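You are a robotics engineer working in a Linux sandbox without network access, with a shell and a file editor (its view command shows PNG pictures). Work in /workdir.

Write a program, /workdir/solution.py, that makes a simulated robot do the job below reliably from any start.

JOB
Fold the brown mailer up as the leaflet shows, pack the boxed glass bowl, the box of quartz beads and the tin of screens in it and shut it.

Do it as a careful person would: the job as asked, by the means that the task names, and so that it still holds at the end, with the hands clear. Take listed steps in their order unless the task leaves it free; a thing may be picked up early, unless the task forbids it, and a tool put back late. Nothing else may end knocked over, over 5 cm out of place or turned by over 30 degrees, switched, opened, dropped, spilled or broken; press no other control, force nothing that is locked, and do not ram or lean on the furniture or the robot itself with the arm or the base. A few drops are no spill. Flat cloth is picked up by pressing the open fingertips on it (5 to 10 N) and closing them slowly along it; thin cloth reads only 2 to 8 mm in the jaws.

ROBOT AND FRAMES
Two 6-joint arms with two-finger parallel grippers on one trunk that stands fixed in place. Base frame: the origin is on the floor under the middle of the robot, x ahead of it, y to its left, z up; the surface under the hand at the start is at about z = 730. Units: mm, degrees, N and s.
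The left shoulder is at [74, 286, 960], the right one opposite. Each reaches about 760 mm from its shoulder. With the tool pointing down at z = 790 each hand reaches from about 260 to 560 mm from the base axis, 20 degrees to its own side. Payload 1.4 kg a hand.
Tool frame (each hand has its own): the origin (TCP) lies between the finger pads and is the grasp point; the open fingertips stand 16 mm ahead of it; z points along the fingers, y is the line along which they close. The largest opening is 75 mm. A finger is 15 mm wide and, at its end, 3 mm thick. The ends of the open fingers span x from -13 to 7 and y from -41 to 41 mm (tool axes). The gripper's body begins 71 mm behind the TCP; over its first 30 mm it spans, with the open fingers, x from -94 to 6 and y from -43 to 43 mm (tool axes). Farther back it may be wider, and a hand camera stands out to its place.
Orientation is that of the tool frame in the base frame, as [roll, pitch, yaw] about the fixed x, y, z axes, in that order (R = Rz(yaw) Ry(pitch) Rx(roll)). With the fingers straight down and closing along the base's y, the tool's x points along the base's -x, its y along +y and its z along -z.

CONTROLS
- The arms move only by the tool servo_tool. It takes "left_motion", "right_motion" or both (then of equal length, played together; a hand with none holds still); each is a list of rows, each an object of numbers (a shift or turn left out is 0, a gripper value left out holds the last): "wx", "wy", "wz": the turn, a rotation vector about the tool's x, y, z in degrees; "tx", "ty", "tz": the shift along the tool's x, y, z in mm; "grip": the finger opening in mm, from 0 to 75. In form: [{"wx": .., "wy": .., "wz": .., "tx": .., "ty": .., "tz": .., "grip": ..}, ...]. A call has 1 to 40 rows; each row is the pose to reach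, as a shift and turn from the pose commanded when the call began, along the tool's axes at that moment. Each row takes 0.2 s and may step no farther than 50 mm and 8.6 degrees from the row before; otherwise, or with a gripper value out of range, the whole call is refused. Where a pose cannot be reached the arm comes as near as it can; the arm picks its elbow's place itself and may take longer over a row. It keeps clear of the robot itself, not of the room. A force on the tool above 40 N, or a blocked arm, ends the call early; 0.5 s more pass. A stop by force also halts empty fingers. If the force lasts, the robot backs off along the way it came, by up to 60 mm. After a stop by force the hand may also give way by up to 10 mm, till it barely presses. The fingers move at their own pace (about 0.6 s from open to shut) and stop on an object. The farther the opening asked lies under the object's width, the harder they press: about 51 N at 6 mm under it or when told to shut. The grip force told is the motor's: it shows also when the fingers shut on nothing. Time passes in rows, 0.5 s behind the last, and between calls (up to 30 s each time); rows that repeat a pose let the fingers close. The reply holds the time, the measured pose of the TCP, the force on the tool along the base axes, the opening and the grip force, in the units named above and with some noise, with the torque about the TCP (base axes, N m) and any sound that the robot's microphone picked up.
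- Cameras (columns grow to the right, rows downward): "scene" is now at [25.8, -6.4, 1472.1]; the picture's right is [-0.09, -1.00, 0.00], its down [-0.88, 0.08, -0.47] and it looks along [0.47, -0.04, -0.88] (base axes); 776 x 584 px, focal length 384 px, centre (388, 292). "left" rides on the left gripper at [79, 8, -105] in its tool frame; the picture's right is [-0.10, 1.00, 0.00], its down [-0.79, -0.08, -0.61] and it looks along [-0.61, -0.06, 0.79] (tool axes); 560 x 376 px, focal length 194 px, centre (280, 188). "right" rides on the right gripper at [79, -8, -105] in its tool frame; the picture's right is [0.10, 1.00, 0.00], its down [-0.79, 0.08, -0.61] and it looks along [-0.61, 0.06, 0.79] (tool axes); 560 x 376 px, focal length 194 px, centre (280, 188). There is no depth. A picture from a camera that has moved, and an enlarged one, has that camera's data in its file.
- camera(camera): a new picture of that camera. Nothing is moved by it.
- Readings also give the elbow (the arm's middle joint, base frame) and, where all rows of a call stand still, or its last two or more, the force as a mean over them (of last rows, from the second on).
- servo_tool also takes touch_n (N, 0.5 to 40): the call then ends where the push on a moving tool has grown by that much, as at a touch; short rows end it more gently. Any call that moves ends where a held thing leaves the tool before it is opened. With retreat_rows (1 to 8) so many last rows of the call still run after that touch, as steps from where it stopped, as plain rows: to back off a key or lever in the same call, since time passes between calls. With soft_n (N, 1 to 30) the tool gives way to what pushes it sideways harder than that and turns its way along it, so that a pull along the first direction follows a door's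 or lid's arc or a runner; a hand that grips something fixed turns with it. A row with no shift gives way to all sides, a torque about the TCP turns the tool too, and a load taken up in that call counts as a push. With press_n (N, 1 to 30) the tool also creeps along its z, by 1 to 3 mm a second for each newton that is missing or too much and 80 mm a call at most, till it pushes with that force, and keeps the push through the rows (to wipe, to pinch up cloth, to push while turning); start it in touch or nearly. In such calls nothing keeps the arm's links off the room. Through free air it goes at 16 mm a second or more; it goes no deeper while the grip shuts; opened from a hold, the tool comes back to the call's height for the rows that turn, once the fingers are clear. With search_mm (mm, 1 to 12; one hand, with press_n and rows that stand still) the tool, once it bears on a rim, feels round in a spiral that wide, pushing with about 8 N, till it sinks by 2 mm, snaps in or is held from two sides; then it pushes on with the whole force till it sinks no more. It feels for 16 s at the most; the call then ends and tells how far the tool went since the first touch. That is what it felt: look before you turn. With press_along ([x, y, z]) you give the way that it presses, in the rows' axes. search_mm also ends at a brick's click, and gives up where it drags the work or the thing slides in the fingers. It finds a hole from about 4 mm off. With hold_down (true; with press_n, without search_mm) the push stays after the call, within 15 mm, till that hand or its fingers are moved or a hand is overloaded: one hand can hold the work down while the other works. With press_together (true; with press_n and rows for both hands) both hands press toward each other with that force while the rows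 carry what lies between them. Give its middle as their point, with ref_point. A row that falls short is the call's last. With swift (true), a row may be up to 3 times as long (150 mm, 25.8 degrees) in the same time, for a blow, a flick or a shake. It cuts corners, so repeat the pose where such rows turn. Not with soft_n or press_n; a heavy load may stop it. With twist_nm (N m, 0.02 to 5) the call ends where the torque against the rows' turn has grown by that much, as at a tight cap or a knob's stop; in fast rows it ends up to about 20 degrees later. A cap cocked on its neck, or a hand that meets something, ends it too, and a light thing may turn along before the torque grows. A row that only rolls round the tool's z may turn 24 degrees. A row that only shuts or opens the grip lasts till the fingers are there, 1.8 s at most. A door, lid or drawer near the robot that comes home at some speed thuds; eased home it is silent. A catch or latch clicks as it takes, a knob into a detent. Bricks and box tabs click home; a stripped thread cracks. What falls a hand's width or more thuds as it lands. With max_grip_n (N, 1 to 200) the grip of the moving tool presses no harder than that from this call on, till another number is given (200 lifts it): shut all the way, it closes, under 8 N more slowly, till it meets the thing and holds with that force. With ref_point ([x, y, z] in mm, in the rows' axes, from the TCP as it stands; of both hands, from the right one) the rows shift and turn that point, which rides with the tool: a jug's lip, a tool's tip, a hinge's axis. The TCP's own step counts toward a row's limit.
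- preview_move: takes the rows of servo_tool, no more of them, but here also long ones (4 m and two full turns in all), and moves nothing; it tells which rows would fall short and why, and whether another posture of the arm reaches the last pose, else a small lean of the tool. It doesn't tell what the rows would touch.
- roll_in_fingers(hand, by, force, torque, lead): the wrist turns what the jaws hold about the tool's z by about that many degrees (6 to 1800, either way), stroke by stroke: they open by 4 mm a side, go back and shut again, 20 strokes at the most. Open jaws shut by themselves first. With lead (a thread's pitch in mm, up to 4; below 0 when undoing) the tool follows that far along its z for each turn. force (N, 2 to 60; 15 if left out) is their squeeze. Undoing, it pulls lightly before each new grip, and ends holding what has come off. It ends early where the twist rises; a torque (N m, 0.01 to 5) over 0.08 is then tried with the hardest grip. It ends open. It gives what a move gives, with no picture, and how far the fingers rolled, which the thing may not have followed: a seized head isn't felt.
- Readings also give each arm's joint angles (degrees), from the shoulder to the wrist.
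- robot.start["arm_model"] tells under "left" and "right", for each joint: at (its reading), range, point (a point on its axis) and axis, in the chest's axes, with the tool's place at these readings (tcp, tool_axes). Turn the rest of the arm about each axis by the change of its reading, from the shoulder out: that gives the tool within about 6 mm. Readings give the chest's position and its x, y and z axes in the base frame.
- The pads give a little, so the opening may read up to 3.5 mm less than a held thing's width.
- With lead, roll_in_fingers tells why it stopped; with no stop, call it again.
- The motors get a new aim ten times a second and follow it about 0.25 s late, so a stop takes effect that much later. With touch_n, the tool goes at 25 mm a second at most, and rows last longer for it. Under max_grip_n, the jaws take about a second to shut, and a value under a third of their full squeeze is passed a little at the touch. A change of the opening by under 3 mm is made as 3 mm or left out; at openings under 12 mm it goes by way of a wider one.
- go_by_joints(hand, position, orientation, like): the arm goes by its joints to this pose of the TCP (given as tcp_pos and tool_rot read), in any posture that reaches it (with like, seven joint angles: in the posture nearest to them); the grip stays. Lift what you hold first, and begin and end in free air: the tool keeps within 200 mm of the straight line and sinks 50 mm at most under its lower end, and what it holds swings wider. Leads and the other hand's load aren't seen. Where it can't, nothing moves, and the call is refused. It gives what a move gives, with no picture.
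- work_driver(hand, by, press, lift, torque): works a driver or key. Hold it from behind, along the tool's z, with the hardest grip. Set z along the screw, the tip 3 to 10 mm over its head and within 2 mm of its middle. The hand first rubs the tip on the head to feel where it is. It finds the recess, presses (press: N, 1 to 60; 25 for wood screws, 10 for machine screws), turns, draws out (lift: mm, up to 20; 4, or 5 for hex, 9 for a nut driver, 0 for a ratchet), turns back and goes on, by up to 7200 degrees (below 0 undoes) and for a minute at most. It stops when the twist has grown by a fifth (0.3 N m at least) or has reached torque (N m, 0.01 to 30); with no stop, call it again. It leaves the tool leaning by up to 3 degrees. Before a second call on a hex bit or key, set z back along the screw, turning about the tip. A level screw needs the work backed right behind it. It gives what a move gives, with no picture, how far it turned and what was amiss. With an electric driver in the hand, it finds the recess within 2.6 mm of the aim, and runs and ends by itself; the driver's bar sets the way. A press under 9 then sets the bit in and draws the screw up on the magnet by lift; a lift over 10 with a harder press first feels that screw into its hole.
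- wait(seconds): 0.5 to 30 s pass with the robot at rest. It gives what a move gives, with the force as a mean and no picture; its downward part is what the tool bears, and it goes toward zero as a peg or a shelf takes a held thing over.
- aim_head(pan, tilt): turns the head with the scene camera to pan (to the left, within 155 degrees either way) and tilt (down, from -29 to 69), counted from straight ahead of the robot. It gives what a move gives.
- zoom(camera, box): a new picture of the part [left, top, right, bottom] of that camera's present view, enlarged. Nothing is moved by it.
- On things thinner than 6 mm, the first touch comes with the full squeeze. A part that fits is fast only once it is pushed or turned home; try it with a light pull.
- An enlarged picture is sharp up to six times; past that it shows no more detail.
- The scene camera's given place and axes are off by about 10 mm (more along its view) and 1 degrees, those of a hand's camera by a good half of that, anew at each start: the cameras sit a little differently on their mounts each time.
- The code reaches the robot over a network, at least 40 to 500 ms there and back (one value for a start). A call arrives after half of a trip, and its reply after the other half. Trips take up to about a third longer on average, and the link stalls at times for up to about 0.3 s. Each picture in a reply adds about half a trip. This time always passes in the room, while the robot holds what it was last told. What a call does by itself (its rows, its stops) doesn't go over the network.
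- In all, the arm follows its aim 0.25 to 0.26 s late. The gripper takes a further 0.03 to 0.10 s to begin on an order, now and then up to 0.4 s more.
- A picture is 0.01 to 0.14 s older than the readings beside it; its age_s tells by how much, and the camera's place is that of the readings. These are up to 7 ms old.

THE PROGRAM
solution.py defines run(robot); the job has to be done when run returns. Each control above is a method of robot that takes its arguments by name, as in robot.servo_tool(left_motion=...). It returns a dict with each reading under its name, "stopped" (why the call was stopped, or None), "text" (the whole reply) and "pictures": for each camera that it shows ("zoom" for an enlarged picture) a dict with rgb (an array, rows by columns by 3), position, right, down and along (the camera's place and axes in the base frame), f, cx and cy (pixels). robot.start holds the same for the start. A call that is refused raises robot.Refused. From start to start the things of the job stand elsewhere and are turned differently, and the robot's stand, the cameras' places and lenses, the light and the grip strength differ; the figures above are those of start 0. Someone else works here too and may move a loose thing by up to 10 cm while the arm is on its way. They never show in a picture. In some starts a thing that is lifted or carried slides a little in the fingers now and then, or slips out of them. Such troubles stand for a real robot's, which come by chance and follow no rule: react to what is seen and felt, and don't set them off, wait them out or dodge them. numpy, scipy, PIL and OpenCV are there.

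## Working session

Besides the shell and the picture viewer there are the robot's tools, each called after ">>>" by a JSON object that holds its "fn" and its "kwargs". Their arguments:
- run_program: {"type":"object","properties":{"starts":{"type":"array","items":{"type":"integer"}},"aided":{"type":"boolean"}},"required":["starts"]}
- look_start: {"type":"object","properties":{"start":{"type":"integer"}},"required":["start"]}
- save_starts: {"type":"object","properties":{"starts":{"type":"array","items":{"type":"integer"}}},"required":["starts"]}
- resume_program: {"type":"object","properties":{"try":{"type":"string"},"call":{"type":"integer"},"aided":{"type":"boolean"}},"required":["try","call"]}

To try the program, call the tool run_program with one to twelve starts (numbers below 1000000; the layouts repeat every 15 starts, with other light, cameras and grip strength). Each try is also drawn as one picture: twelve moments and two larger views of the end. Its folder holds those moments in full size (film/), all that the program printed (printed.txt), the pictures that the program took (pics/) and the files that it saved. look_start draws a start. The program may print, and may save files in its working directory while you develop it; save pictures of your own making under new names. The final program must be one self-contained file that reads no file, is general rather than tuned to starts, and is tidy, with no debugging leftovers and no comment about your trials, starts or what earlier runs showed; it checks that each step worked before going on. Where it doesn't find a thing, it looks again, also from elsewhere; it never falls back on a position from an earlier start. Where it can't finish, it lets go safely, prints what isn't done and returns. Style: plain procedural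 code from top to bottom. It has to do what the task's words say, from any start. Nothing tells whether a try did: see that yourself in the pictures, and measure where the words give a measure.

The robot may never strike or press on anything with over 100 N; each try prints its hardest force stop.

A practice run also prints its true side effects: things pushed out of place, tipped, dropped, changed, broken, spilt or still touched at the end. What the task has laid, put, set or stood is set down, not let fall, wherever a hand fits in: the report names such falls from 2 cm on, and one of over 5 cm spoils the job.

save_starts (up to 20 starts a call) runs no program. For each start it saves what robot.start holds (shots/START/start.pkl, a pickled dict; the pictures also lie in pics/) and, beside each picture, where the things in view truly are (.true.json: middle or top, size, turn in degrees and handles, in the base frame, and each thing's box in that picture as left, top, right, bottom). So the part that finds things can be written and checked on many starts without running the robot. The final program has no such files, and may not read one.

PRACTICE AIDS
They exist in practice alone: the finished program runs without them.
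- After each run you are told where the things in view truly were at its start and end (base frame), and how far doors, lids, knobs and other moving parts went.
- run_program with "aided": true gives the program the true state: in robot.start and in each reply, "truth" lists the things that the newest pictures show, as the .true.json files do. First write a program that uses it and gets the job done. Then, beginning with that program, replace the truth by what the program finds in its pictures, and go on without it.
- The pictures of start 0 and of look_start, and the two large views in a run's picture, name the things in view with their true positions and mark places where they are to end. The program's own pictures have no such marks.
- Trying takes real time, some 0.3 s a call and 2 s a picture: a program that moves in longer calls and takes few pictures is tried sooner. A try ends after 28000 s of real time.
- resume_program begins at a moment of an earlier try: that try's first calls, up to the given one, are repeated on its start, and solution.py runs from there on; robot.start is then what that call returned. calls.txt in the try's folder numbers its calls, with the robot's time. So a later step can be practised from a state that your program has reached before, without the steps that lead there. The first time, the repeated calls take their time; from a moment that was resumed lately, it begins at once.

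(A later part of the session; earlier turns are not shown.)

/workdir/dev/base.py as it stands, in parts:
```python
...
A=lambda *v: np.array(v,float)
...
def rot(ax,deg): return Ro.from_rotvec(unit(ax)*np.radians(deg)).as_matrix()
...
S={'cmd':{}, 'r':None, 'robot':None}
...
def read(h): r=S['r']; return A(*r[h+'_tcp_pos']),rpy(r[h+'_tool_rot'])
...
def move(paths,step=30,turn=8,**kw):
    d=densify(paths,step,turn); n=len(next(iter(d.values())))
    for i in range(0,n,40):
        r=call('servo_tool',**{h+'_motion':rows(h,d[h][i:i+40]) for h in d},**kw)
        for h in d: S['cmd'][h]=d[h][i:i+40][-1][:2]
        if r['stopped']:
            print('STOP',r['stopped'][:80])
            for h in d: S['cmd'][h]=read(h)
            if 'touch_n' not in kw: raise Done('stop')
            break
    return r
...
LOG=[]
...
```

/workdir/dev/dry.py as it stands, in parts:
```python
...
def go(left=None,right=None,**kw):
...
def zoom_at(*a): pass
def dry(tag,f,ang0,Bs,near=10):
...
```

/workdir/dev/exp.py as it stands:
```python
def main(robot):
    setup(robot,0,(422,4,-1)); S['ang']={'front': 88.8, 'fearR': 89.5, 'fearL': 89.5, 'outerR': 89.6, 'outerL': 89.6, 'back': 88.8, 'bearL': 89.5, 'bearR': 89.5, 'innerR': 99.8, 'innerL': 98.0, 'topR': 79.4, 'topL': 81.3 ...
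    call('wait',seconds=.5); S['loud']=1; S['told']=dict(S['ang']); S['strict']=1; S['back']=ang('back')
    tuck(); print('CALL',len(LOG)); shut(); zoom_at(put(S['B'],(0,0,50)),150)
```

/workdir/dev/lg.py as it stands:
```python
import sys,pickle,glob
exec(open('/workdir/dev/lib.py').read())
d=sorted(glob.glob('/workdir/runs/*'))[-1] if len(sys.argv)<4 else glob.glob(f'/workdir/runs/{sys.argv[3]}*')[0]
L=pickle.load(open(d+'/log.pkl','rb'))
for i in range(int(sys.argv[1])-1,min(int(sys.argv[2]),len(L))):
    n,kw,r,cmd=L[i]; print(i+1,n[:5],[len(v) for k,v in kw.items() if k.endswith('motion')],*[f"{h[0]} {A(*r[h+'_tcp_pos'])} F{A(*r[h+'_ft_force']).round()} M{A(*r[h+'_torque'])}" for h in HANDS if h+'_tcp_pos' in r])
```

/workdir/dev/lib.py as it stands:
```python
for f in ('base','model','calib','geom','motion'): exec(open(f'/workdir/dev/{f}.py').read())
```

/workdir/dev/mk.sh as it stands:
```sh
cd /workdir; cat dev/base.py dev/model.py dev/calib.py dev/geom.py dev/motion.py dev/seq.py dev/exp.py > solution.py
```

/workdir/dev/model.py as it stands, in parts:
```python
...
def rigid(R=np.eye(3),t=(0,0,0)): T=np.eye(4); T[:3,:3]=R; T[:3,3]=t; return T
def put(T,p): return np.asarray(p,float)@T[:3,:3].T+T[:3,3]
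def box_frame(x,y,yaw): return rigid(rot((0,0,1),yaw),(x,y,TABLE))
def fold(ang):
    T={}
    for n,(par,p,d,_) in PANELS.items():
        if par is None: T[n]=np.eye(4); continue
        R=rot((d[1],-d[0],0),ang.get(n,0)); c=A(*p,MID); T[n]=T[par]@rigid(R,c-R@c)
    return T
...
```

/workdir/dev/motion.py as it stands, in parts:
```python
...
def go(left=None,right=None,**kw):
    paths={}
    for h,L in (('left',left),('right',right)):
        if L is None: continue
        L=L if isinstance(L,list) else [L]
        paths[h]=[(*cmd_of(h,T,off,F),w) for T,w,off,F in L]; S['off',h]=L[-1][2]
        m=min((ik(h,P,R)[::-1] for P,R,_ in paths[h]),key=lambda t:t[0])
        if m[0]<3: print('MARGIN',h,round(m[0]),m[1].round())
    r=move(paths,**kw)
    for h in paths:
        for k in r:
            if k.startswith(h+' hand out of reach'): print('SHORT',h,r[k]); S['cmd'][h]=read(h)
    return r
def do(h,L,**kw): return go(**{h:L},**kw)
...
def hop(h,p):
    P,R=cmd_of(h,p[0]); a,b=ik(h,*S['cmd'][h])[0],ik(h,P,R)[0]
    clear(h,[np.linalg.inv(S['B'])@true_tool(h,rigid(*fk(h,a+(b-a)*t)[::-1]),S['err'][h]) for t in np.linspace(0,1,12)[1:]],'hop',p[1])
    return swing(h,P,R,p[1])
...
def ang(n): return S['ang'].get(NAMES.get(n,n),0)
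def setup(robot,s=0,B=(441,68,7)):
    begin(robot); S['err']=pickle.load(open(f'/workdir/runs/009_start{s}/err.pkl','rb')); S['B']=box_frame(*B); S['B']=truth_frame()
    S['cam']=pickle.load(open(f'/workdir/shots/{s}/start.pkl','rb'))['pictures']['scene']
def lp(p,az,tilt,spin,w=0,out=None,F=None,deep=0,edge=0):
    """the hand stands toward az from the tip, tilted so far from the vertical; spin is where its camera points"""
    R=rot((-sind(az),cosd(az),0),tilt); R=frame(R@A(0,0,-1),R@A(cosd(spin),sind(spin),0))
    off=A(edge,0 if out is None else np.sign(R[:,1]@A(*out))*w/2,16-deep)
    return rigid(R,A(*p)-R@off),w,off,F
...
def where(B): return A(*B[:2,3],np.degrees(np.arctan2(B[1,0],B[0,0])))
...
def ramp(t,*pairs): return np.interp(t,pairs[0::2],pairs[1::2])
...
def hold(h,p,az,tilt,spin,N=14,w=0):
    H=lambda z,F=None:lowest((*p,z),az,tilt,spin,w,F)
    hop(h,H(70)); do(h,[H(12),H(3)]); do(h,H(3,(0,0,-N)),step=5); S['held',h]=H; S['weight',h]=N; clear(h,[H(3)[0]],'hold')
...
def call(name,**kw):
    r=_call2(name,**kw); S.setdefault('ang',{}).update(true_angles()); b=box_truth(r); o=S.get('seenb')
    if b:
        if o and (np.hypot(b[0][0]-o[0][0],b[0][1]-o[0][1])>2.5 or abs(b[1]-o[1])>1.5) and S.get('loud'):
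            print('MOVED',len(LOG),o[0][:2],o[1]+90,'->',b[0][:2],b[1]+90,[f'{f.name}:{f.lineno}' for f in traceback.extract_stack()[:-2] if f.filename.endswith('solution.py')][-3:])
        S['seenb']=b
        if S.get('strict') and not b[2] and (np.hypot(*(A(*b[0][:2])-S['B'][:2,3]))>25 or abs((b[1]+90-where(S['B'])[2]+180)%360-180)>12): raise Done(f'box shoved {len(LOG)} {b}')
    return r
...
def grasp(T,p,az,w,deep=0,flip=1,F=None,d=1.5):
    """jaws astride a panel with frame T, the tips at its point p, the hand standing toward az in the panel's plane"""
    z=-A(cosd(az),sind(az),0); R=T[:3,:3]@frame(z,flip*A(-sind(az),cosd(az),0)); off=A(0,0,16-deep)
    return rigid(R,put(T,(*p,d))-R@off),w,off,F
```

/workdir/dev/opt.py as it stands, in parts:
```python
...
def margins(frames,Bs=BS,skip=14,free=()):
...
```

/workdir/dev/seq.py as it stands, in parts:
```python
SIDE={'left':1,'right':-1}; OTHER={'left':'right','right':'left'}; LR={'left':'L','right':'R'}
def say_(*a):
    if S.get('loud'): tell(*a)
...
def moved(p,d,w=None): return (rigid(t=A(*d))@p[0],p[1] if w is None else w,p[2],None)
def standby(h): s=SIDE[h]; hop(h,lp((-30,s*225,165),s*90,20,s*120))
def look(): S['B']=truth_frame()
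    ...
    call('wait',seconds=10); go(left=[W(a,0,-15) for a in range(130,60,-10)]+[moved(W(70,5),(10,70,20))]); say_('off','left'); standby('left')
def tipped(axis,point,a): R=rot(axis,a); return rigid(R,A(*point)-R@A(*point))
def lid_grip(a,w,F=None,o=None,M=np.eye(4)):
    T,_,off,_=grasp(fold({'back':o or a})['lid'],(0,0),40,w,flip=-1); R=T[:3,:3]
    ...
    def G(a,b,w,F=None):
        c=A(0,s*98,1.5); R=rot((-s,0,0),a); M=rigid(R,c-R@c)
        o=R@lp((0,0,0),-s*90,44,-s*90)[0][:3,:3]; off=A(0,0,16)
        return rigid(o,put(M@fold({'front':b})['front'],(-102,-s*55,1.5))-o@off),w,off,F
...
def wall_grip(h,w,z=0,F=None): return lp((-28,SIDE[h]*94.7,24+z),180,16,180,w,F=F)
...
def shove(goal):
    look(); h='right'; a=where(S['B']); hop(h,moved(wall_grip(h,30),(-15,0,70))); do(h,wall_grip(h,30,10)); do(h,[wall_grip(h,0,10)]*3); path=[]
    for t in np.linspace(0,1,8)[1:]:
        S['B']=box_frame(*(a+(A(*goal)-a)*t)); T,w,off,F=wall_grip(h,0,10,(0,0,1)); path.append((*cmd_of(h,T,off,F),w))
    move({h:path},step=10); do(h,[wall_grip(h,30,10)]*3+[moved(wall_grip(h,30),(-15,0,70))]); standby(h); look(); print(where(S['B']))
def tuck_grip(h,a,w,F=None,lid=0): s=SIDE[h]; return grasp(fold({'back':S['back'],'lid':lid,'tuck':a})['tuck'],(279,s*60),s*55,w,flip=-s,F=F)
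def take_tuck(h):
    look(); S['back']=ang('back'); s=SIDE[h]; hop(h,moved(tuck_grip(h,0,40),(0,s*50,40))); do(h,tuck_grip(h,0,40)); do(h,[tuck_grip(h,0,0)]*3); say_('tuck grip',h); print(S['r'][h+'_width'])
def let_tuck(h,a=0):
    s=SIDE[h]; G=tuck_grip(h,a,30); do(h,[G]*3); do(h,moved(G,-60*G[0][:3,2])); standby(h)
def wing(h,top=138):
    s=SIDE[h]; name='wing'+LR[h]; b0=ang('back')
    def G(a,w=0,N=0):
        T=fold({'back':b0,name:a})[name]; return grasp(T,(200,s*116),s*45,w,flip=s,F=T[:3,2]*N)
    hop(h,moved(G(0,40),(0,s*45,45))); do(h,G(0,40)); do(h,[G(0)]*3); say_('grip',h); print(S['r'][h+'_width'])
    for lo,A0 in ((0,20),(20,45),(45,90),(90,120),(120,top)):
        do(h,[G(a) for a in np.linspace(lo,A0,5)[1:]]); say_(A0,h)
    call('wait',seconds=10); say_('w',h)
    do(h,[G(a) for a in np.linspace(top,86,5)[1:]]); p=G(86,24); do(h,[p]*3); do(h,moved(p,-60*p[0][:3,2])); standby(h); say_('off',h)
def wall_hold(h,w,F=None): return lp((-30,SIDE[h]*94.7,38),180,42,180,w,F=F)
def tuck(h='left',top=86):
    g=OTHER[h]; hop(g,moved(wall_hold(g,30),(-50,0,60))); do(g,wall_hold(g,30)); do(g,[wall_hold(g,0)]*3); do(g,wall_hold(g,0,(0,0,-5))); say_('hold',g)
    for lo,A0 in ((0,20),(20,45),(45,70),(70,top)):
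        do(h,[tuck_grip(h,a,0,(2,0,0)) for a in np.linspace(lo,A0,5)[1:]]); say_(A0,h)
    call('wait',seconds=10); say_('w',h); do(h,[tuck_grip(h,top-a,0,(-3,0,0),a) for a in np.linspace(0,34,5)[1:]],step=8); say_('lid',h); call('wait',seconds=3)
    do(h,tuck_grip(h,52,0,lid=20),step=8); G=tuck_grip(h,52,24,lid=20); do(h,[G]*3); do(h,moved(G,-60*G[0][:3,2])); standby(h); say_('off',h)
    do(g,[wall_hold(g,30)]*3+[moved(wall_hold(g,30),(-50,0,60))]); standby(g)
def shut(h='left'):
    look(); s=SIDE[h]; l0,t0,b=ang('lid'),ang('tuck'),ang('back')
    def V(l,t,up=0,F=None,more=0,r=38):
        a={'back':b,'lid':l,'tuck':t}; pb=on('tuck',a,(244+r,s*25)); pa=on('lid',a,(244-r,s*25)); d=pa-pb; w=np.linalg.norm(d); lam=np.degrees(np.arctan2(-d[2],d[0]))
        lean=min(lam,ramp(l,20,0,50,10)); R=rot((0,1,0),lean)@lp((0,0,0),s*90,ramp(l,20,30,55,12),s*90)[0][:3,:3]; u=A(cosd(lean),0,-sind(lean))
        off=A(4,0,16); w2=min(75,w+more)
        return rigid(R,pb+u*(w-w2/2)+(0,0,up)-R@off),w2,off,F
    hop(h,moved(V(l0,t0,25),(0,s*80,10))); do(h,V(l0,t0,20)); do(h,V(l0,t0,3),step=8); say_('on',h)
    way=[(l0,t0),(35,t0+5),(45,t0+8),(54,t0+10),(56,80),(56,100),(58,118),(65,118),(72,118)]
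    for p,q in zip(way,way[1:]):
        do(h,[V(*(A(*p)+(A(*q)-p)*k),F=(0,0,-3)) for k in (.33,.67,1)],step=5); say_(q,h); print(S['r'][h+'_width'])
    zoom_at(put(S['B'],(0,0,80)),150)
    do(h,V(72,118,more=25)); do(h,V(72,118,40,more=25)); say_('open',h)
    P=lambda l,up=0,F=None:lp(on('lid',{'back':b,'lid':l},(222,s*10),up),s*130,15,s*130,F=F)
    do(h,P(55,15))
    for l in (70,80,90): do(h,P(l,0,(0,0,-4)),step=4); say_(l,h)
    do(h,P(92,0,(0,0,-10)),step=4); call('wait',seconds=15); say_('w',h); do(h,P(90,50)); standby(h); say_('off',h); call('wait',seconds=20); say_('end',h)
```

>>> {"fn": "resume_program", "kwargs": {"try": "072_start0", "call": 278, "aided": true}}

```text
start 0: the program ran to its end; ended at 794 s after 14 calls; force stops 0; side effects: none; picture: runs/073_start0/film.png
truly, at the start (base frame, mm): brown mailer middle [441.0, 68.0, 731.0], turned -83.0 degrees; boxed glass bowl middle [322.0, -175.0, 742.0], turned 13.0 degrees; brown mailer inside top [445.0, 68.0, 733.0], turned -83.0 degrees; box of quartz beads middle [299.0, -296.0, 739.0], turned -43.0 degrees; tin of screens middle [421.0, -313.0, 739.0], turned -63.0 degrees; brown mailer front wall middle [349.0, 57.0, 731.0], turned to 0.0 degrees (shut 90.0, open 0.0); brown mailer right front ear middle [364.0, -65.0, 731.0], turned to -0.0 degrees (shut 90.0, open 0.0); brown mailer left front ear middle [336.0, 178.0, 731.0], turned to -0.0 degrees (shut 90.0, open 0.0); brown mailer right inner wall middle [464.0, -130.0, 731.0], turned to 0.0 degrees (shut 90.0, open 0.0); brown mailer right wall top middle [460.0, -96.0, 731.0], turned to 0.0 degrees (shut 90.0, open 0.0); brown mailer right outer wall middle [456.0, -62.0, 731.0], turned to 0.0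 degrees (shut 90.0, open 0.0); brown mailer left outer wall middle [426.0, 197.0, 731.0], turned to 0.0 degrees (shut 90.0, open 0.0); brown mailer left wall top middle [422.0, 231.0, 731.0], turned to 0.0 degrees (shut 90.0, open 0.0); mailer leaflet middle [649.0, -285.0, 863.0], turned -90.0 degrees; brown mailer back wall middle [534.0, 78.0, 731.0], turned to -0.0 degrees (shut 90.0, open 0.0); brown mailer left inner wall middle [418.0, 265.0, 731.0], turned to 0.0 degrees (shut 90.0, open 0.0)
truly, at the end (base frame, mm): brown mailer middle [460.0, 21.0, 731.0], turned -80.0 degrees; boxed glass bowl middle [464.0, -32.0, 745.0], turned 9.0 degrees; brown mailer inside top [464.0, 22.0, 733.0], turned -80.0 degrees; box of quartz beads middle [449.0, 70.0, 742.0], turned 9.0 degrees; tin of screens middle [455.0, 20.0, 742.0], turned 92.0 degrees; brown mailer right front ear middle [443.0, -78.0, 761.0], turned to 89.5 degrees (shut 90.0, open 0.0); brown mailer tuck flap middle [470.0, 23.0, 929.0], turned to 36.3 degrees (shut 90.0, open 0.0); brown mailer front wall middle [400.0, 11.0, 763.0], turned to 90.6 degrees (shut 90.0, open 0.0); brown mailer right outer wall middle [477.0, -76.0, 763.0], turned to 89.6 degrees (shut 90.0, open 0.0); brown mailer right inner wall middle [476.0, -69.0, 764.0], turned to 89.4 degrees (shut 90.0, open 0.0); brown mailer right wall top middle [476.0, -73.0, 795.0], turned to 89.9 degrees (shut 90.0, open 0.0); brown mailer left lid wing middle [468.0, 114.0, 848.0], turned to 81.7 degrees (shut 90.0, open 0.0); brown mailer lid middle [505.0, 29.0, 853.0], turned to 12.5 degrees (shut 90.0, open 0.0); brown mailer left wall top middle [444.0, 115.0, 795.0], turned to 89.3 degrees (shut 90.0, open 0.0); brown mailer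 right lid wing middle [498.0, -64.0, 848.0], turned to 81.0 degrees (shut 90.0, open 0.0); brown mailer left inner wall middle [444.0, 111.0, 764.0], turned to 90.1 degrees (shut 90.0, open 0.0)
truly, parts that move: brown mailer front wall turns from 90 (shut) to 0 (open) degrees: 0 at the start, 0 to 91.2 on the way, 90.6 at the end; brown mailer right front ear turns from 90 (shut) to 0 (open) degrees: -0 at the start, -0 to 90 on the way, 89.5 at the end; brown mailer left front ear turns from 90 (shut) to 0 (open) degrees: -0 at the start, -0 to -0 on the way, -0 at the end; brown mailer right inner wall turns from 90 (shut) to 0 (open) degrees: 0 at the start, 0 to 100.8 on the way, 89.4 at the end; brown mailer right wall top turns from 90 (shut) to 0 (open) degrees: 0 at the start, 0 to 90.1 on the way, 89.9 at the end; brown mailer right outer wall turns from 90 (shut) to 0 (open) degrees: 0 at the start, 0 to 90.4 on the way, 89.6 at the end; brown mailer left outer wall turns from 90 (shut) to 0 (open) degrees: 0 at the start, 0 to 89.6 on the way, 89.6 at the end; brown mailer left wall top turns from 90 (shut) to 0 (open) degrees: 0 at the start, 0 to 89.3 on the way, 89.3 at the end
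MOVED 3 [420, 5] -1 -> [467, 13] -1 ['tuck:564', 'do:320', 'go:315']
MOVED 4 [467, 13] -1 -> [472, 14] -1 ['tuck:564', 'do:320', 'go:315']
hold r [-10. -91.  58.] F [-10.  -3.  25.] front=91 back=91 tuck=-12 lid=16 box[473, 14, 733],-1,1 
MOVED 6 [473, 14] -1 -> [471, 15] 1 ['tuck:566', 'do:320', 'go:315']
20 l [ 60.  63. 216.] F [7. 1. 0.] tuck=3 box[471, 15, 734],1,2 
45 l [ 45.  63. 207.] F [ 5.  1. -1.] tuck=22 lid=19 box[472, 15, 734],0,1 
70 l [ 36.  63. 194.] F [-1.  2.  3.] tuck=46 box[472, 15, 734],1,1 
86 l [ 34.  63. 185.] F [-3.  3.  4.] tuck=64 box[471, 16, 734],1,2 
w l [ 35.  63. 184.] F [-1.  3.  2.] box[473, 16, 734],1,1 
MARGIN left -8 [-12.  40. 152. -96. -48. -92.]
MOVED 11 [473, 16] 1 -> [468, 19] 4 ['tuck:567', 'do:320', 'go:315']
SHORT left row 12 (row 12: joint 4 at its end (1 is at the shoulder); short by 8.0 mm and 1.0 degrees)
lid l [ -8.  65. 177.] F [ 9. -1.  0.] innerR=89 innerL=90 topR=90 topL=89 wingL=83 wingR=84 tuck=50 lid=27 box[468, 19, 737],4,6 
MOVED 13 [468, 19] 4 -> [472, 17] 2 ['tuck:568', 'do:320', 'go:315']
MOVED 14 [472, 17] 2 -> [460, 21] 10 ['tuck:568', 'do:320', 'go:315']
gave up box shoved 14 ([460, 21, 731], -80, 0)
```

```bash
cd /workdir; python3 - <<'E'
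s=open('dev/seq.py').read()
s=s.replace("lp((-30,SIDE[h]*94.7,38),180,42,180,w,F=F)","lp((-18,SIDE[h]*94.7,42),180,42,180,w,F=F)")
a=s.index("    call('wait',seconds=10); say_('w',h); do(h,[tuck_grip(h,top-a"); b=s.index("def shut")
s=s[:a]+'''    call('wait',seconds=10); say_('w',h); do(h,[tuck_grip(h,a,0) for a in (75,65,55)]); let_tuck(h,55); say_('off',h)
    do(g,[wall_hold(g,30)]*3+[moved(wall_hold(g,30),(-50,0,60))]); standby(g)
'''+s[b:]
s=s.replace("way=[(l0,t0),(35,t0+5),","way=[(l0,t0),(12,t0+5),(24,t0+8),(35,t0+8),")
s=s.replace("F=(0,0,-3)) for k in (.33","F=(0,0,ramp(q[0],24,-6,45,-3))) for k in (.33")
open('dev/seq.py','w').write(s)
E
sh dev/mk.sh
```

```text
(no output)
```

>>> {"fn": "resume_program", "kwargs": {"try": "072_start0", "call": 278, "aided": true}}

```text
start 0: the program ran to its end; ended at 824 s after 27 calls; force stops 0; side effects: spares mailer lid is still touched; spares mailer flap is still touched; picture: runs/074_start0/film.png
truly, at the start (base frame, mm): brown mailer middle [441.0, 68.0, 731.0], turned -83.0 degrees; boxed glass bowl middle [322.0, -175.0, 742.0], turned 13.0 degrees; brown mailer inside top [445.0, 68.0, 733.0], turned -83.0 degrees; box of quartz beads middle [299.0, -296.0, 739.0], turned -43.0 degrees; tin of screens middle [421.0, -313.0, 739.0], turned -63.0 degrees; brown mailer front wall middle [349.0, 57.0, 731.0], turned to 0.0 degrees (shut 90.0, open 0.0); brown mailer right front ear middle [364.0, -65.0, 731.0], turned to -0.0 degrees (shut 90.0, open 0.0); brown mailer left front ear middle [336.0, 178.0, 731.0], turned to -0.0 degrees (shut 90.0, open 0.0); brown mailer right inner wall middle [464.0, -130.0, 731.0], turned to 0.0 degrees (shut 90.0, open 0.0); brown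 mailer right wall top middle [460.0, -96.0, 731.0], turned to 0.0 degrees (shut 90.0, open 0.0); brown mailer right outer wall middle [456.0, -62.0, 731.0], turned to 0.0 degrees (shut 90.0, open 0.0); brown mailer left outer wall middle [426.0, 197.0, 731.0], turned to 0.0 degrees (shut 90.0, open 0.0); brown mailer left wall top middle [422.0, 231.0, 731.0], turned to 0.0 degrees (shut 90.0, open 0.0); mailer leaflet middle [649.0, -285.0, 863.0], turned -90.0 degrees; brown mailer back wall middle [534.0, 78.0, 731.0], turned to -0.0 degrees (shut 90.0, open 0.0); brown mailer left inner wall middle [418.0, 265.0, 731.0], turned to 0.0 degrees (shut 90.0, open 0.0)
truly, at the end (base frame, mm): brown mailer middle [387.0, 0.0, 732.0], turned -91.0 degrees; boxed glass bowl middle [386.0, -54.0, 745.0], turned -2.0 degrees; brown mailer inside top [391.0, 0.0, 733.0], turned -91.0 degrees; box of quartz beads middle [389.0, 51.0, 742.0], turned -2.0 degrees; tin of screens middle [388.0, -1.0, 742.0], turned 82.0 degrees; brown mailer lid middle [422.0, 0.0, 850.0], turned to 23.0 degrees (shut 90.0, open 0.0); brown mailer tuck flap middle [389.0, 0.0, 877.0], turned to 138.6 degrees (shut 90.0, open 0.0); brown mailer left lid wing middle [402.0, 91.0, 841.0], turned to 81.2 degrees (shut 90.0, open 0.0); brown mailer left wall top middle [389.0, 96.0, 795.0], turned to 81.9 degrees (shut 90.0, open 0.0); brown mailer back wall middle [448.0, -1.0, 764.0], turned to 91.2 degrees (shut 90.0, open 0.0); brown mailer left inner wall middle [389.0, 92.0, 765.0], turned to 97.4 degrees (shut 90.0, open 0.0); brown mailer right lid wing middle [399.0, -90.0, 841.0], turned to 80.9 degrees (shut 90.0, open 0.0); brown mailer left outer wall middle [389.0, 99.0, 763.0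], turned to 89.6 degrees (shut 90.0, open 0.0); brown mailer front wall middle [325.0, 2.0, 763.0], turned to 89.6 degrees (shut 90.0, open 0.0); brown mailer right wall top middle [385.0, -95.0, 795.0], turned to 82.0 degrees (shut 90.0, open 0.0); brown mailer right inner wall middle [385.0, -91.0, 765.0], turned to 97.3 degrees (shut 90.0, open 0.0)
truly, parts that move: brown mailer front wall turns from 90 (shut) to 0 (open) degrees: 0 at the start, 0 to 89.6 on the way, 89.6 at the end; brown mailer right front ear turns from 90 (shut) to 0 (open) degrees: -0 at the start, -0 to -0 on the way, -0 at the end; brown mailer left front ear turns from 90 (shut) to 0 (open) degrees: -0 at the start, -0 to -0 on the way, -0 at the end; brown mailer right inner wall turns from 90 (shut) to 0 (open) degrees: 0 at the start, 0 to 100.7 on the way, 97.3 at the end; brown mailer right wall top turns from 90 (shut) to 0 (open) degrees: 0 at the start, 0 to 82 on the way, 82 at the end; brown mailer right outer wall turns from 90 (shut) to 0 (open) degrees: 0 at the start, 0 to 89.9 on the way, 89.7 at the end; brown mailer left outer wall turns from 90 (shut) to 0 (open) degrees: 0 at the start, 0 to 89.6 on the way, 89.6 at the end; brown mailer left wall top turns from 90 (shut) to 0 (open) degrees: 0 at the start, 0 to 81.9 on the way, 81.9 at the end
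hold r [-20. -96.  42.] F [-2. -1.  9.] box[421, 4, 732],-1,0 
20 l [ 48.  59. 218.] F [ 5. -2. -0.] tuck=14 lid=3 box[421, 4, 731],-1,0 
45 l [ 37.  59. 210.] F [ 1. -1.  4.] tuck=40  
70 l [ 28.  59. 197.] F [-3. -3.  3.] tuck=66 box[421, 5, 731],-1,0 
86 l [ 25.  59. 187.] F [-0.  1.  4.] tuck=82  
w l [ 25.  59. 187.] F [-1.  0.  3.]  
off l [-31. 224. 165.] F [-4.  0. -1.] tuck=48 lid=2  
CALL 16
MARGIN left -5 [-26.  61.  14.  93. -28.  61.]
MARGIN left 3 [-26.  54.  31.  83. -28.  61.]
on l [ 64.  23. 212.] F [-6.  3. -2.] tuck=58  
(12, 53.0) l [ 37.  25. 192.] F [ 1. -0.  1.] back=91 tuck=65 lid=10 box[421, 6, 731],-1,0 
70.6
(24, 56.0) l [ 13.  24. 176.] F [-4.  2.  1.] tuck=68 lid=21  
67.6
(35, 56.0) l [ -8.  24. 158.] F [-5.  3.  1.] tuck=82 lid=23 box[421, 6, 732],-1,0 
67.6
(45, 56.0) l [-13.  24. 142.] F [ 0.  2. 11.] tuck=89 box[420, 6, 731],-1,0 
68.4
(54, 58.0) l [ -8.  23. 122.] F [ 7.  1. 12.] innerR=97 topR=82 tuck=104 box[419, 5, 731],-1,0 
68.4
MOVED 25 [419, 5] -1 -> [406, 2] -1 ['shut:579', 'do:320', 'go:315']
(56, 80) l [-14.  20. 114.] F [ 3. -0.  7.] tuck=116 box[406, 2, 731],-1,0 
58.8
MOVED 26 [406, 2] -1 -> [400, 1] 0 ['shut:579', 'do:320', 'go:315']
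(56, 100) l [-13.  19. 111.] F [ 5. -2.  6.] tuck=125 box[400, 1, 731],0,0 
50.2
MOVED 27 [400, 1] 0 -> [387, 0] -1 ['shut:579', 'do:320', 'go:315']
gave up box shoved 27 ([387, 0, 732], -91, 0)
```

```bash
cd /workdir
python3 - <<'E'
s=open('dev/seq.py').read()
s=s.replace("def wing(h,top=138)","def wing(h,top=151)").replace("return grasp(T,(200,s*116),s*45,w,flip=s,F=T[:3,2]*N)","return grasp(T,(203,s*121),s*60,w,flip=s,F=T[:3,2]*N)")
s=s.replace("np.linspace(top,86,5)[1:]]); p=G(86,24)","np.linspace(top,94,5)[1:]]); p=G(94,24)")
s=s.replace("hop(h,moved(wall_grip(h,30),(-15,0,70))); do(h,wall_grip(h,30,10)); do(h,[wall_grip(h,0,10)]*3); path=[]","hop(h,moved(wall_hold(h,30),(-50,0,60))); do(h,wall_hold(h,30)); do(h,[wall_hold(h,0)]*3); path=[]")
s=s.replace("T,w,off,F=wall_grip(h,0,10,(0,0,1))","T,w,off,F=wall_hold(h,0,(0,0,1))").replace("do(h,[wall_grip(h,30,10)]*3+[moved(wall_grip(h,30),(-15,0,70))]); standby(h); look()","do(h,[wall_hold(h,30)]*3+[moved(wall_hold(h,30),(-50,0,60))]); standby(h); look()")
s+='''def press_top(h):
    s=SIDE[h]; P=lambda z,F=None:lp((-15,s*93,z),180,15,s*100,F=F)
    hop(h,moved(P(100),(-20,0,0))); do(h,P(72))
    for N in (8,14,20): do(h,P(66,(0,0,-N)),step=3); say_(N,h)
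    do(h,moved(P(100),(-20,0,0))); standby(h); say_('off',h)
'''
open('dev/seq.py','w').write(s)
E
cat > dev/exp.py <<'E'
def main(robot):
    setup(robot,0,(388,123,2)); S['ang']={'front': 88.8, 'fearR': 89.5, 'fearL': 89.5, 'outerR': 89.6, 'outerL': 89.6, 'back': 88.8, 'bearL': 89.5, 'bearR': 89.5, 'innerR': 99.8, 'innerL': 98.0, 'topR': 79.4, 'topL': 81.3}
    call('wait',seconds=.5); S['loud']=1; S['told']=dict(S['ang']); press_top('left'); press_top('right')
    take_tuck('right'); wing('left'); let_tuck('right'); shove((400,-90,0)); S['strict']=1; take_tuck('left'); wing('right'); let_tuck('left'); take_tuck('right'); tuck('right',84); print('CALL',len(LOG))
    shut('right'); zoom_at(put(S['B'],(0,0,50)),150)
E
sh dev/mk.sh; python3 dev/lg.py 30 34 072
```

```text
30 servo [8] l [365.4 352.8 911.2] F[ 0. -1.  0.] M[ 0. -0.  0.] r [313.5 -11.3 851.8] F[ 4.  4. -1.] M[-0.1  0.  -0.1]
31 servo [4] l [365.4 352.8 911.2] F[-0. -0.  0.] M[0.  0.  0.1] r [ 360.2 -108.1  909.8] F[-2. -1. -3.] M[-0.  -0.1  0.1]
32 servo [14] l [365.4 352.9 911.2] F[-0. -1. -1.] M[ 0. -0.  0.] r [335.2  30.8 841.1] F[-4. -3.  1.] M[0.  0.1 0. ]
33 servo [3] l [365.4 352.8 911.2] F[ 0. -0.  1.] M[0. 0. 0.] r [351.3  31.9 782.9] F[-3. -4.  1.] M[ 0.  0. -0.]
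34 servo [3] l [365.4 352.8 911.2] F[-0.  1.  0.] M[0. 0. 0.] r [351.3  32.2 782.9] F[0. 0. 1.] M[-0. -0.  0.]
```

>>> {"fn": "resume_program", "kwargs": {"try": "072_start0", "call": 237, "aided": true}}

```text
start 0: the program ran to its end; ended at 725 s after 37 calls; force stops 1, the hardest at 40 N; side effects: none; picture: runs/075_start0/film.png
truly, at the start (base frame, mm): brown mailer middle [441.0, 68.0, 731.0], turned -83.0 degrees; boxed glass bowl middle [322.0, -175.0, 742.0], turned 13.0 degrees; brown mailer inside top [445.0, 68.0, 733.0], turned -83.0 degrees; box of quartz beads middle [299.0, -296.0, 739.0], turned -43.0 degrees; tin of screens middle [421.0, -313.0, 739.0], turned -63.0 degrees; brown mailer front wall middle [349.0, 57.0, 731.0], turned to 0.0 degrees (shut 90.0, open 0.0); brown mailer right front ear middle [364.0, -65.0, 731.0], turned to -0.0 degrees (shut 90.0, open 0.0); brown mailer left front ear middle [336.0, 178.0, 731.0], turned to -0.0 degrees (shut 90.0, open 0.0); brown mailer right inner wall middle [464.0, -130.0, 731.0], turned to 0.0 degrees (shut 90.0, open 0.0); brown mailer right wall top middle [460.0, -96.0, 731.0], turned to 0.0 degrees (shut 90.0, open 0.0); brown mailer right outer wall middle [456.0, -62.0, 731.0], turned to 0.0 degrees (shut 90.0, open 0.0); brown mailer left outer wall middle [426.0, 197.0, 731.0], turned to 0.0 degrees (shut 90.0, open 0.0); brown mailer left wall top middle [422.0, 231.0, 731.0], turned to 0.0 degrees (shut 90.0, open 0.0); mailer leaflet middle [649.0, -285.0, 863.0], turned -90.0 degrees; brown mailer back wall middle [534.0, 78.0, 731.0], turned to -0.0 degrees (shut 90.0, open 0.0); brown mailer left inner wall middle [418.0, 265.0, 731.0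], turned to 0.0 degrees (shut 90.0, open 0.0)
truly, at the end (base frame, mm): brown mailer middle [386.0, 123.0, 731.0], turned -88.0 degrees; boxed glass bowl middle [385.0, 71.0, 745.0], turned 2.0 degrees; brown mailer inside top [390.0, 123.0, 733.0], turned -88.0 degrees; box of quartz beads middle [382.0, 173.0, 742.0], turned 1.0 degrees; tin of screens middle [383.0, 122.0, 742.0], turned 84.0 degrees; brown mailer right front ear middle [355.0, 27.0, 762.0], turned to 89.5 degrees (shut 90.0, open 0.0); brown mailer right wall top middle [390.0, 28.0, 795.0], turned to 88.4 degrees (shut 90.0, open 0.0); brown mailer right inner wall middle [390.0, 32.0, 764.0], turned to 91.0 degrees (shut 90.0, open 0.0); brown mailer right outer wall middle [390.0, 25.0, 763.0], turned to 89.6 degrees (shut 90.0, open 0.0); brown mailer front wall middle [324.0, 121.0, 763.0], turned to 89.4 degrees (shut 90.0, open 0.0); brown mailer right lid wing middle [454.0, 15.0, 855.0], turned to 0.0 degrees (shut 90.0, open 0.0); brown mailer lid middle [450.0, 126.0, 854.0], turned to -0.9 degrees (shut 90.0, open 0.0); brown mailer back wall middle [448.0, 125.0, 763.0], turned to 89.3 degrees (shut 90.0, open 0.0); brown mailer left lid wing middle [446.0, 236.0, 855.0], turned to -0.7 degrees (shut 90.0, open 0.0); brown mailer left wall top middle [383.0, 218.0, 795.0], turned to 89.2 degrees (shut 90.0, open 0.0); brown mailer left inner wall middle [383.0, 214.0, 764.0], turned to 90.1 degrees (shut 90.0, open 0.0)
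truly, parts that move: brown mailer front wall turns from 90 (shut) to 0 (open) degrees: 0 at the start, 0 to 89.4 on the way, 89.4 at the end; brown mailer right front ear turns from 90 (shut) to 0 (open) degrees: -0 at the start, -0 to 89.6 on the way, 89.5 at the end; brown mailer left front ear turns from 90 (shut) to 0 (open) degrees: -0 at the start, -0 to -0 on the way, -0 at the end; brown mailer right inner wall turns from 90 (shut) to 0 (open) degrees: 0 at the start, 0 to 99.8 on the way, 91 at the end; brown mailer right wall top turns from 90 (shut) to 0 (open) degrees: 0 at the start, 0 to 88.4 on the way, 88.4 at the end; brown mailer right outer wall turns from 90 (shut) to 0 (open) degrees: 0 at the start, 0 to 89.7 on the way, 89.6 at the end; brown mailer left outer wall turns from 90 (shut) to 0 (open) degrees: 0 at the start, 0 to 89.6 on the way, 89.6 at the end; brown mailer left wall top turns from 90 (shut) to 0 (open) degrees: 0 at the start, 0 to 89.2 on the way, 89.2 at the end
8 l [-21.  92.  64.] F [-1. -2. 16.] innerL=93 topL=86 box[389, 124, 731],1,0 
14 l [-21.  92.  64.] F [-3. -3. 23.] innerL=91 topL=88 box[389, 124, 732],1,0 
20 l [-24.  92.  62.] F [-2. -1. 25.] box[389, 124, 731],1,0 
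off l [-30. 223. 163.] F [-4. -2. -1.] box[387, 124, 731],2,0 
8 r [-21. -91.  65.] F [-3. -4.  8.]  
14 r [-21. -92.  64.] F [ 1.  3. 17.] innerR=93 topR=86  
20 r [-21. -93.  62.] F [-3. -1. 21.] innerR=91 topR=88  
off r [ -29. -224.  165.] F [5. 2. 1.] box[385, 123, 731],1,0 
MARGIN right -14 [ 26.  33.  94.  22.  49. 132.]
SHORT right row 1 (row 1: joint 6 at its end (1 is at the shoulder); short by 12.0 mm and 1.0 degrees)
MARGIN right -14 [ 26.  33.  94.  22.  49. 132.]
SHORT right row 1 (row 1: joint 6 at its end (1 is at the shoulder); short by 27.0 mm and 3.0 degrees)
tuck grip r [  59. -103.  250.] F [-4. -1. -1.]  
0.0
grip l [ 30. 140. 125.] F [ 3.  2. -0.]  
0.0
20 l [ 19. 137. 126.] F [ 4.  2. -0.]  
45 l [  6. 130. 125.] F [ 3.  1. -0.]  
90 l [ -4. 104. 123.] F [-3.  3.  0.]  
120 l [  2.  89. 117.] F [-1.  3. -1.]  
151 l [ 15.  77. 115.] F [-4.  5.  1.]  
w l [ 15.  77. 115.] F [0. 0. 1.]  
off l [-62. 234. 176.] F [-4. -2. -1.]  
MARGIN right -14 [ 26.  33.  94.  22.  49. 132.]
SHORT right row 1 (row 1: joint 6 at its end (1 is at the shoulder); short by 24.0 mm and 3.0 degrees)
MARGIN right -5 [ 19.  28.  92.  35.  52. 123.]
SHORT right row 1 (row 1: joint 6 at its end (1 is at the shoulder); short by 7.0 mm and 5.0 degrees)
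SHORT right row 1 (row 1: the arm would meet the robot's body; short by 11.0 mm and 0.0 degrees)
STOP stopped in row 3 (right hand): the force on the tool passed its limit at 40 N (t
gave up stop
```

```bash
cd /workdir
python3 - <<'E'
s=open('dev/seq.py').read()
s=s.replace("(279,s*60),s*55,w,flip=-s,F=F)","(279,s*60),s*55,w,flip=S['flip']*s,F=F)").replace("def take_tuck(h):\n    look();","def take_tuck(h,flip=-1):\n    S['flip']=flip; look();")
open('dev/seq.py','w').write(s)
s=open('dev/base.py').read()
s=s.replace("        if r['stopped']:\n","        for h in d:\n            for k in r:\n                if k.startswith(h+' hand out of reach'): print('SHORT',h,len(LOG),r[k]); S['cmd'][h]=read(h)\n        if r['stopped']:\n")
open('dev/base.py','w').write(s)
s=open('dev/motion.py').read()
a=s.index("    for h in paths:\n        for k in r:"); b=s.index("    return r\ndef do(")
s=s[:a]+s[b:]
open('dev/motion.py','w').write(s)
E
sed -i "s/press_top('left'); press_top('right')/pass/; s/take_tuck('right'); wing('left')/take_tuck('right',1); wing('left')/; s/take_tuck('left'); wing/take_tuck('left',1); wing/" dev/exp.py; sh dev/mk.sh
python3 - <<'E'
import pickle
L=pickle.load(open('/workdir/runs/075_start0/log.pkl','rb'))
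for i,(n,kw,r,c) in enumerate(L):
    for k in r:
        if 'out of reach' in k: print(i+1,k,r[k][:150])
E
cat > /tmp/t2.py <<'E'
exec(open('/workdir/dev/dry.py').read())
BOX=dict(front=89,back=89,fearL=90,fearR=90,bearL=90,bearR=90,outerL=90,outerR=90,topL=89,topR=89,innerL=90,innerR=90)
def f(): take_tuck('right',1); wing('left'); let_tuck('right')
dry('wl',f,BOX,[(390,120,0),(420,100,0),(420,70,0)])
def f(): take_tuck('left'); tuck('left',84)
dry('tk',f,{**BOX,'wingL':90,'wingR':90},[(400,90,0),(420,90,0),(380,90,0)])
E
python3 /tmp/t2.py
```

```text
16 right hand out of reach, approached as far as the arm can row 26 (row 26: joint 6 at its end (1 is at the shoulder); short by 6.0 mm and 5.0 degrees)
17 right hand out of reach, approached as far as the arm can row 1 (row 1: joint 6 at its end (1 is at the shoulder); short by 12.0 mm and 1.0 degrees)
18 right hand out of reach, approached as far as the arm can row 1 (row 1: joint 6 at its end (1 is at the shoulder); short by 27.0 mm and 3.0 degrees)
19 left hand out of reach, approached as far as the arm can row 7 (row 7: joint 4 at its end (1 is at the shoulder); short by 4.0 mm and 2.0 degrees)
32 right hand out of reach, approached as far as the arm can row 1 (row 1: joint 6 at its end (1 is at the shoulder); short by 24.0 mm and 3.0 degrees)
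33 right hand out of reach, approached as far as the arm can row 1 (row 1: joint 6 at its end (1 is at the shoulder); short by 7.0 mm and 5.0 degrees)
36 right hand out of reach, approached as far as the arm can row 1 (row 1: the arm would meet the robot's body; short by 11.0 mm and 0.0 degrees)
wl  (390, 120, 0)  l:q4=-7@3  gap=-38@10  l:q6=7@4
wl  (420, 100, 0)  l:q4=-6@3  gap=-38@10
wl  (420, 70, 0)  l:q4=2@3  gap=-40@10
tk  (400, 90, 0)  l:q4=5@0  r:body=3@3
tk  (420, 90, 0)  l:q4=2@0
tk  (380, 90, 0)  l:q4=3@10  r:body=-17@3
```

```bash
cd /workdir; python3 - <<'E'
s=open('dev/seq.py').read()
a=s.index("def wing(h,top"); b=s.index("def wall_hold")
s=s[:a]+'''def wing(h,top=151,az=55):
    s=SIDE[h]; name='wing'+LR[h]; b0=ang('back'); g=OTHER[h]
    M=lambda a:tipped((0,0,-s),(61.5,s*87.4,0),ramp(a,94,0,top,16))
    def G(a,w=0):
        T=M(a)@fold({'back':b0,name:a})[name]; return grasp(T,(203,s*121),s*az,w,flip=s)
    def H(a): T,w,off,F=tuck_grip(g,0,0); return M(a)@T,w,off,F
    hop(h,moved(G(0,40),(0,s*30,50))); do(h,G(0,40)); do(h,[G(0)]*3); say_('grip',h); print(S['r'][h+'_width']); S['strict']=0
    turn=lambda aa:go(**{h:[G(a) for a in aa],g:[H(a) for a in aa]})
    for lo,A0 in ((0,94),(94,120),(120,top)):
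        turn(np.linspace(lo,A0,9)[1:]); say_(A0,h)
    call('wait',seconds=10); say_('w',h)
    turn(np.linspace(top,94,9)[1:]); p=G(94,24); do(h,[p]*3); do(h,moved(p,-60*p[0][:3,2])); standby(h); say_('off',h); S['strict']=1
'''+s[b:]
open('dev/seq.py','w').write(s)
E
cat > /tmp/t2.py <<'E'
exec(open('/workdir/dev/dry.py').read())
BOX=dict(front=89,back=89,fearL=90,fearR=90,bearL=90,bearR=90,outerL=90,outerR=90,topL=89,topR=89,innerL=90,innerR=90)
for az in (50,55,60):
  def f(): take_tuck('right'); wing('left',151,az); let_tuck('right')
  dry('wl',f,BOX,[(390,0,0),(420,0,0),(405,20,0),(405,-20,0)])
def f(): take_tuck('left'); tuck('left',84)
dry('tk',f,{**BOX,'wingL':90,'wingR':90},[(400,0,0),(420,0,0),(380,0,0)])
def f(): shut('left')
dry('sh',f,{**BOX,'wingL':90,'wingR':90,'tuck':48},[(400,0,0),(420,0,0),(380,0,0)])
E
python3 /tmp/t2.py
```

```text
wl  (390, 0, 0)  gap=-2@8  r:q6=-18@8
wl  (420, 0, 0)  gap=3@8  r:q6=-16@8
wl  (405, 20, 0)  gap=3@8  r:q6=-21@8
wl  (405, -20, 0)  gap=-3@8  r:q6=-13@8
wl  (390, 0, 0)  gap=-21@8  r:q6=-18@8
wl  (420, 0, 0)  gap=-15@8  r:q6=-16@8
wl  (405, 20, 0)  gap=-15@8  r:q6=-21@8
wl  (405, -20, 0)  gap=-21@8  r:q6=-13@8
wl  (390, 0, 0)  gap=-35@8  r:q6=-18@8
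wl  (420, 0, 0)  gap=-32@8  r:q6=-16@8
wl  (405, 20, 0)  gap=-32@8  r:q6=-21@8
wl  (405, -20, 0)  gap=-35@8  r:q6=-13@8
tk  (400, 0, 0)  l:q4=4@10  r:body=4@16
tk  (420, 0, 0)  l:q4=8@10
tk  (380, 0, 0)  l:q4=1@10  r:body=-17@16
sh  (400, 0, 0)  l:q4=9@0  l:reach=8@1  hop left 22 [] tuck=-7@1/11
sh  (420, 0, 0)  l:q4=-3@1  l:reach=1@2  hop left 22 [] tuck=-7@2/11
sh  (380, 0, 0)  hop left 22 [] tuck=-7@1/11
```

```bash
cd /workdir; cat > /tmp/t1.py <<'E'
exec(open('/workdir/dev/opt.py').read())
BOX=dict(front=89,back=89,fearL=90,fearR=90,bearL=90,bearR=90,outerL=90,outerR=90,topL=89,topR=89,innerL=90,innerR=90,wingR=90)
def tipped(axis,point,a): R=rot(axis,a); return rigid(R,A(*point)-R@A(*point))
def rep(tag,az,hold,de,X=405,top=151):
    o={}
    for t in (0,60,100,125,top):
        a={**BOX,'wingL':t}; M=tipped((0,0,-1),(61.5,87.4,0),ramp(t,94,0,top,de)); Bs=[tuple(where(box_frame(*b)@M)) for b in ((X-12,0,0),(X+12,10,2),(X,-10,-2))]
        m=margins([(a,{'left':grasp(fold(a)['wingL'],(203,121),az,3,flip=1),'right':hold(a)})],Bs=Bs,free=('l:wingL','r:tuck'))
        for k,(v,_) in m.items():
            if v<o.get(k,(99,))[0]: o[k]=(v,t)
    print(tag,az,de,*[f'{k}={v:.0f}@{t}' for k,(v,t) in sorted(o.items(),key=lambda t:t[1]) if v<10])
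for az,de in ((50,12),(55,14)):
  for haz,flip in ((40,-1),(70,-1),(40,1),(55,1),(70,1),(80,1)):
    rep(f'tuck{haz},{flip}',az,lambda a:grasp(fold(a)['tuck'],(279,-60),-haz,3,flip=flip),de)
  for tilt in (30,55): rep(f'wall{tilt}',az,lambda a:lp((-18,-94.7,42),180,tilt,180,9),de)
  rep('front',az,lambda a:lp((-61.5,-55,40),-90,60,-90,3),de)
E
python3 /tmp/t1.py
```

```text
tuck40,-1 50 12 gap=-51@151 l:tuck=-5@151 l:lid=9@151
tuck70,-1 50 12 gap=-35@151 l:tuck=-5@151 l:lid=9@151
tuck40,1 50 12 gap=-26@151 r:q6=-11@151 l:tuck=-5@151 l:lid=9@151
tuck55,1 50 12 r:q6=-15@151 gap=-8@151 l:tuck=-5@151 l:lid=9@151
tuck70,1 50 12 r:q6=-27@151 l:tuck=-5@151 gap=5@151 l:lid=9@151
tuck80,1 50 12 r:q6=-44@151 l:tuck=-5@151 l:lid=9@151
wall30 50 12 gap=-33@151 l:tuck=-5@151 r:wingR=-4@100 r:innerR=-2@125 r:outerR=-1@0 r:topR=2@151 r:fearR=5@125 l:lid=9@151
wall55 50 12 gap=-28@151 l:tuck=-5@151 r:innerR=-2@125 r:outerR=-1@0 r:front=-0@125 r:topR=1@151 r:fearR=4@100 r:body=4@151 l:lid=9@151
front 50 12 gap=-23@151 r:innerR=-7@0 r:outerR=-7@125 r:topR=-7@125 l:tuck=-5@151 r:fearR=-4@0 r:front=-3@151 l:lid=9@151
tuck40,-1 55 14 gap=-50@151 l:tuck=-2@151
tuck70,-1 55 14 gap=-43@151 l:tuck=-2@151
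tuck40,1 55 14 gap=-38@151 r:q6=-14@151 l:tuck=-2@151
tuck55,1 55 14 gap=-23@151 r:q6=-18@151 l:tuck=-2@151
tuck70,1 55 14 r:q6=-31@151 gap=-9@151 l:tuck=-2@151
tuck80,1 55 14 r:q6=-47@151 l:tuck=-2@151 gap=-1@151
wall30 55 14 gap=-30@151 r:wingR=-4@100 l:tuck=-2@151 r:innerR=-2@100 r:outerR=-1@125 r:topR=2@151 r:fearR=5@0
wall55 55 14 gap=-31@151 l:tuck=-2@151 r:innerR=-2@100 r:body=-1@151 r:outerR=-1@0 r:front=-0@100 r:topR=1@151 r:fearR=4@0
front 55 14 gap=-29@151 r:innerR=-7@0 r:outerR=-7@0 r:topR=-7@0 r:fearR=-4@0 r:front=-3@151 l:tuck=-2@151
```

```bash
cd /workdir; python3 - <<'E'
s=open('dev/seq.py').read()
a=s.index("def wing(h,top"); b=s.index("def wall_hold")
s=s[:a]+'''def wing(h,top=120,az=45):
    s=SIDE[h]; name='wing'+LR[h]; b0=ang('back')
    def G(a,w=0): return grasp(fold({'back':b0,name:a})[name],(200,s*116),s*az,w,flip=s)
    hop(h,moved(G(0,40),(0,s*40,50))); do(h,G(0,40)); do(h,[G(0)]*3); say_('grip',h); print(S['r'][h+'_width'])
    do(h,[G(a) for a in np.linspace(0,top,13)[1:]]); say_(top,h); call('wait',seconds=5)
    do(h,[G(a) for a in np.linspace(top,70,5)[1:]]); p=G(70,24); do(h,[p]*3); do(h,moved(p,-55*p[0][:3,2])); say_('off',h)
    C=lambda y,w,back,F=None:grasp(fold({'back':b0})['lid'],(206,s*y),s*62,w,flip=s,d=w/2-back,F=F)
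    hop(h,C(135,52,9)); do(h,C(105,52,9))
    for y in (85,60,33): do(h,C(y,52,9,(0,-s*3,0)),step=6); say_(y,h)
    do(h,[C(33,w,2) for w in (42,31,31,31)]); say_('pinch',h); print(S['r'][h+'_width']); call('wait',seconds=10); say_('w',h)
    do(h,[C(33,52,9),C(60,52,9),C(135,52,9)],step=12); standby(h); say_('off',h)
'''+s[b:]
s=s.replace("do(h,P(90,50)); standby(h)","do(h,P(90,70)); standby(h)")
open('dev/seq.py','w').write(s)
E
cat > dev/exp.py <<'E'
def main(robot):
    setup(robot,0,(388,123,2)); S['ang']={'front': 88.8, 'fearR': 89.5, 'fearL': 89.5, 'outerR': 89.6, 'outerL': 89.6, 'back': 88.8, 'bearL': 89.5, 'bearR': 89.5, 'innerR': 99.8, 'innerL': 98.0, 'topR': 79.4, 'topL': 81.3}
    call('wait',seconds=.5); S['loud']=1; S['told']=dict(S['ang']); shove((400,0,0)); S['strict']=1
    take_tuck('right'); wing('left'); let_tuck('right'); take_tuck('left'); wing('right'); tuck('left',84); print('CALL',len(LOG))
    shut('left'); zoom_at(put(S['B'],(0,0,50)),150)
E
sh dev/mk.sh
cat > /tmp/t2.py <<'E'
exec(open('/workdir/dev/dry.py').read())
BOX=dict(front=89,back=89,fearL=90,fearR=90,bearL=90,bearR=90,outerL=90,outerR=90,topL=89,topR=89,innerL=90,innerR=90)
def f(): take_tuck('right'); wing('left'); let_tuck('right')
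dry('wl',f,BOX,[(390,0,0),(420,0,0),(405,20,0),(405,-20,0)])
E
python3 /tmp/t2.py
```

```text
wl  (390, 0, 0)  hop left 11 [] wingL=-1@9/11
wl  (420, 0, 0)  hop left 11 [] wingL=-2@8/11
wl  (405, 20, 0)  r:q6=8@1  hop left 11 [] wingL=-1@9/11
wl  (405, -20, 0)  hop left 11 [] wingL=-2@8/11
```

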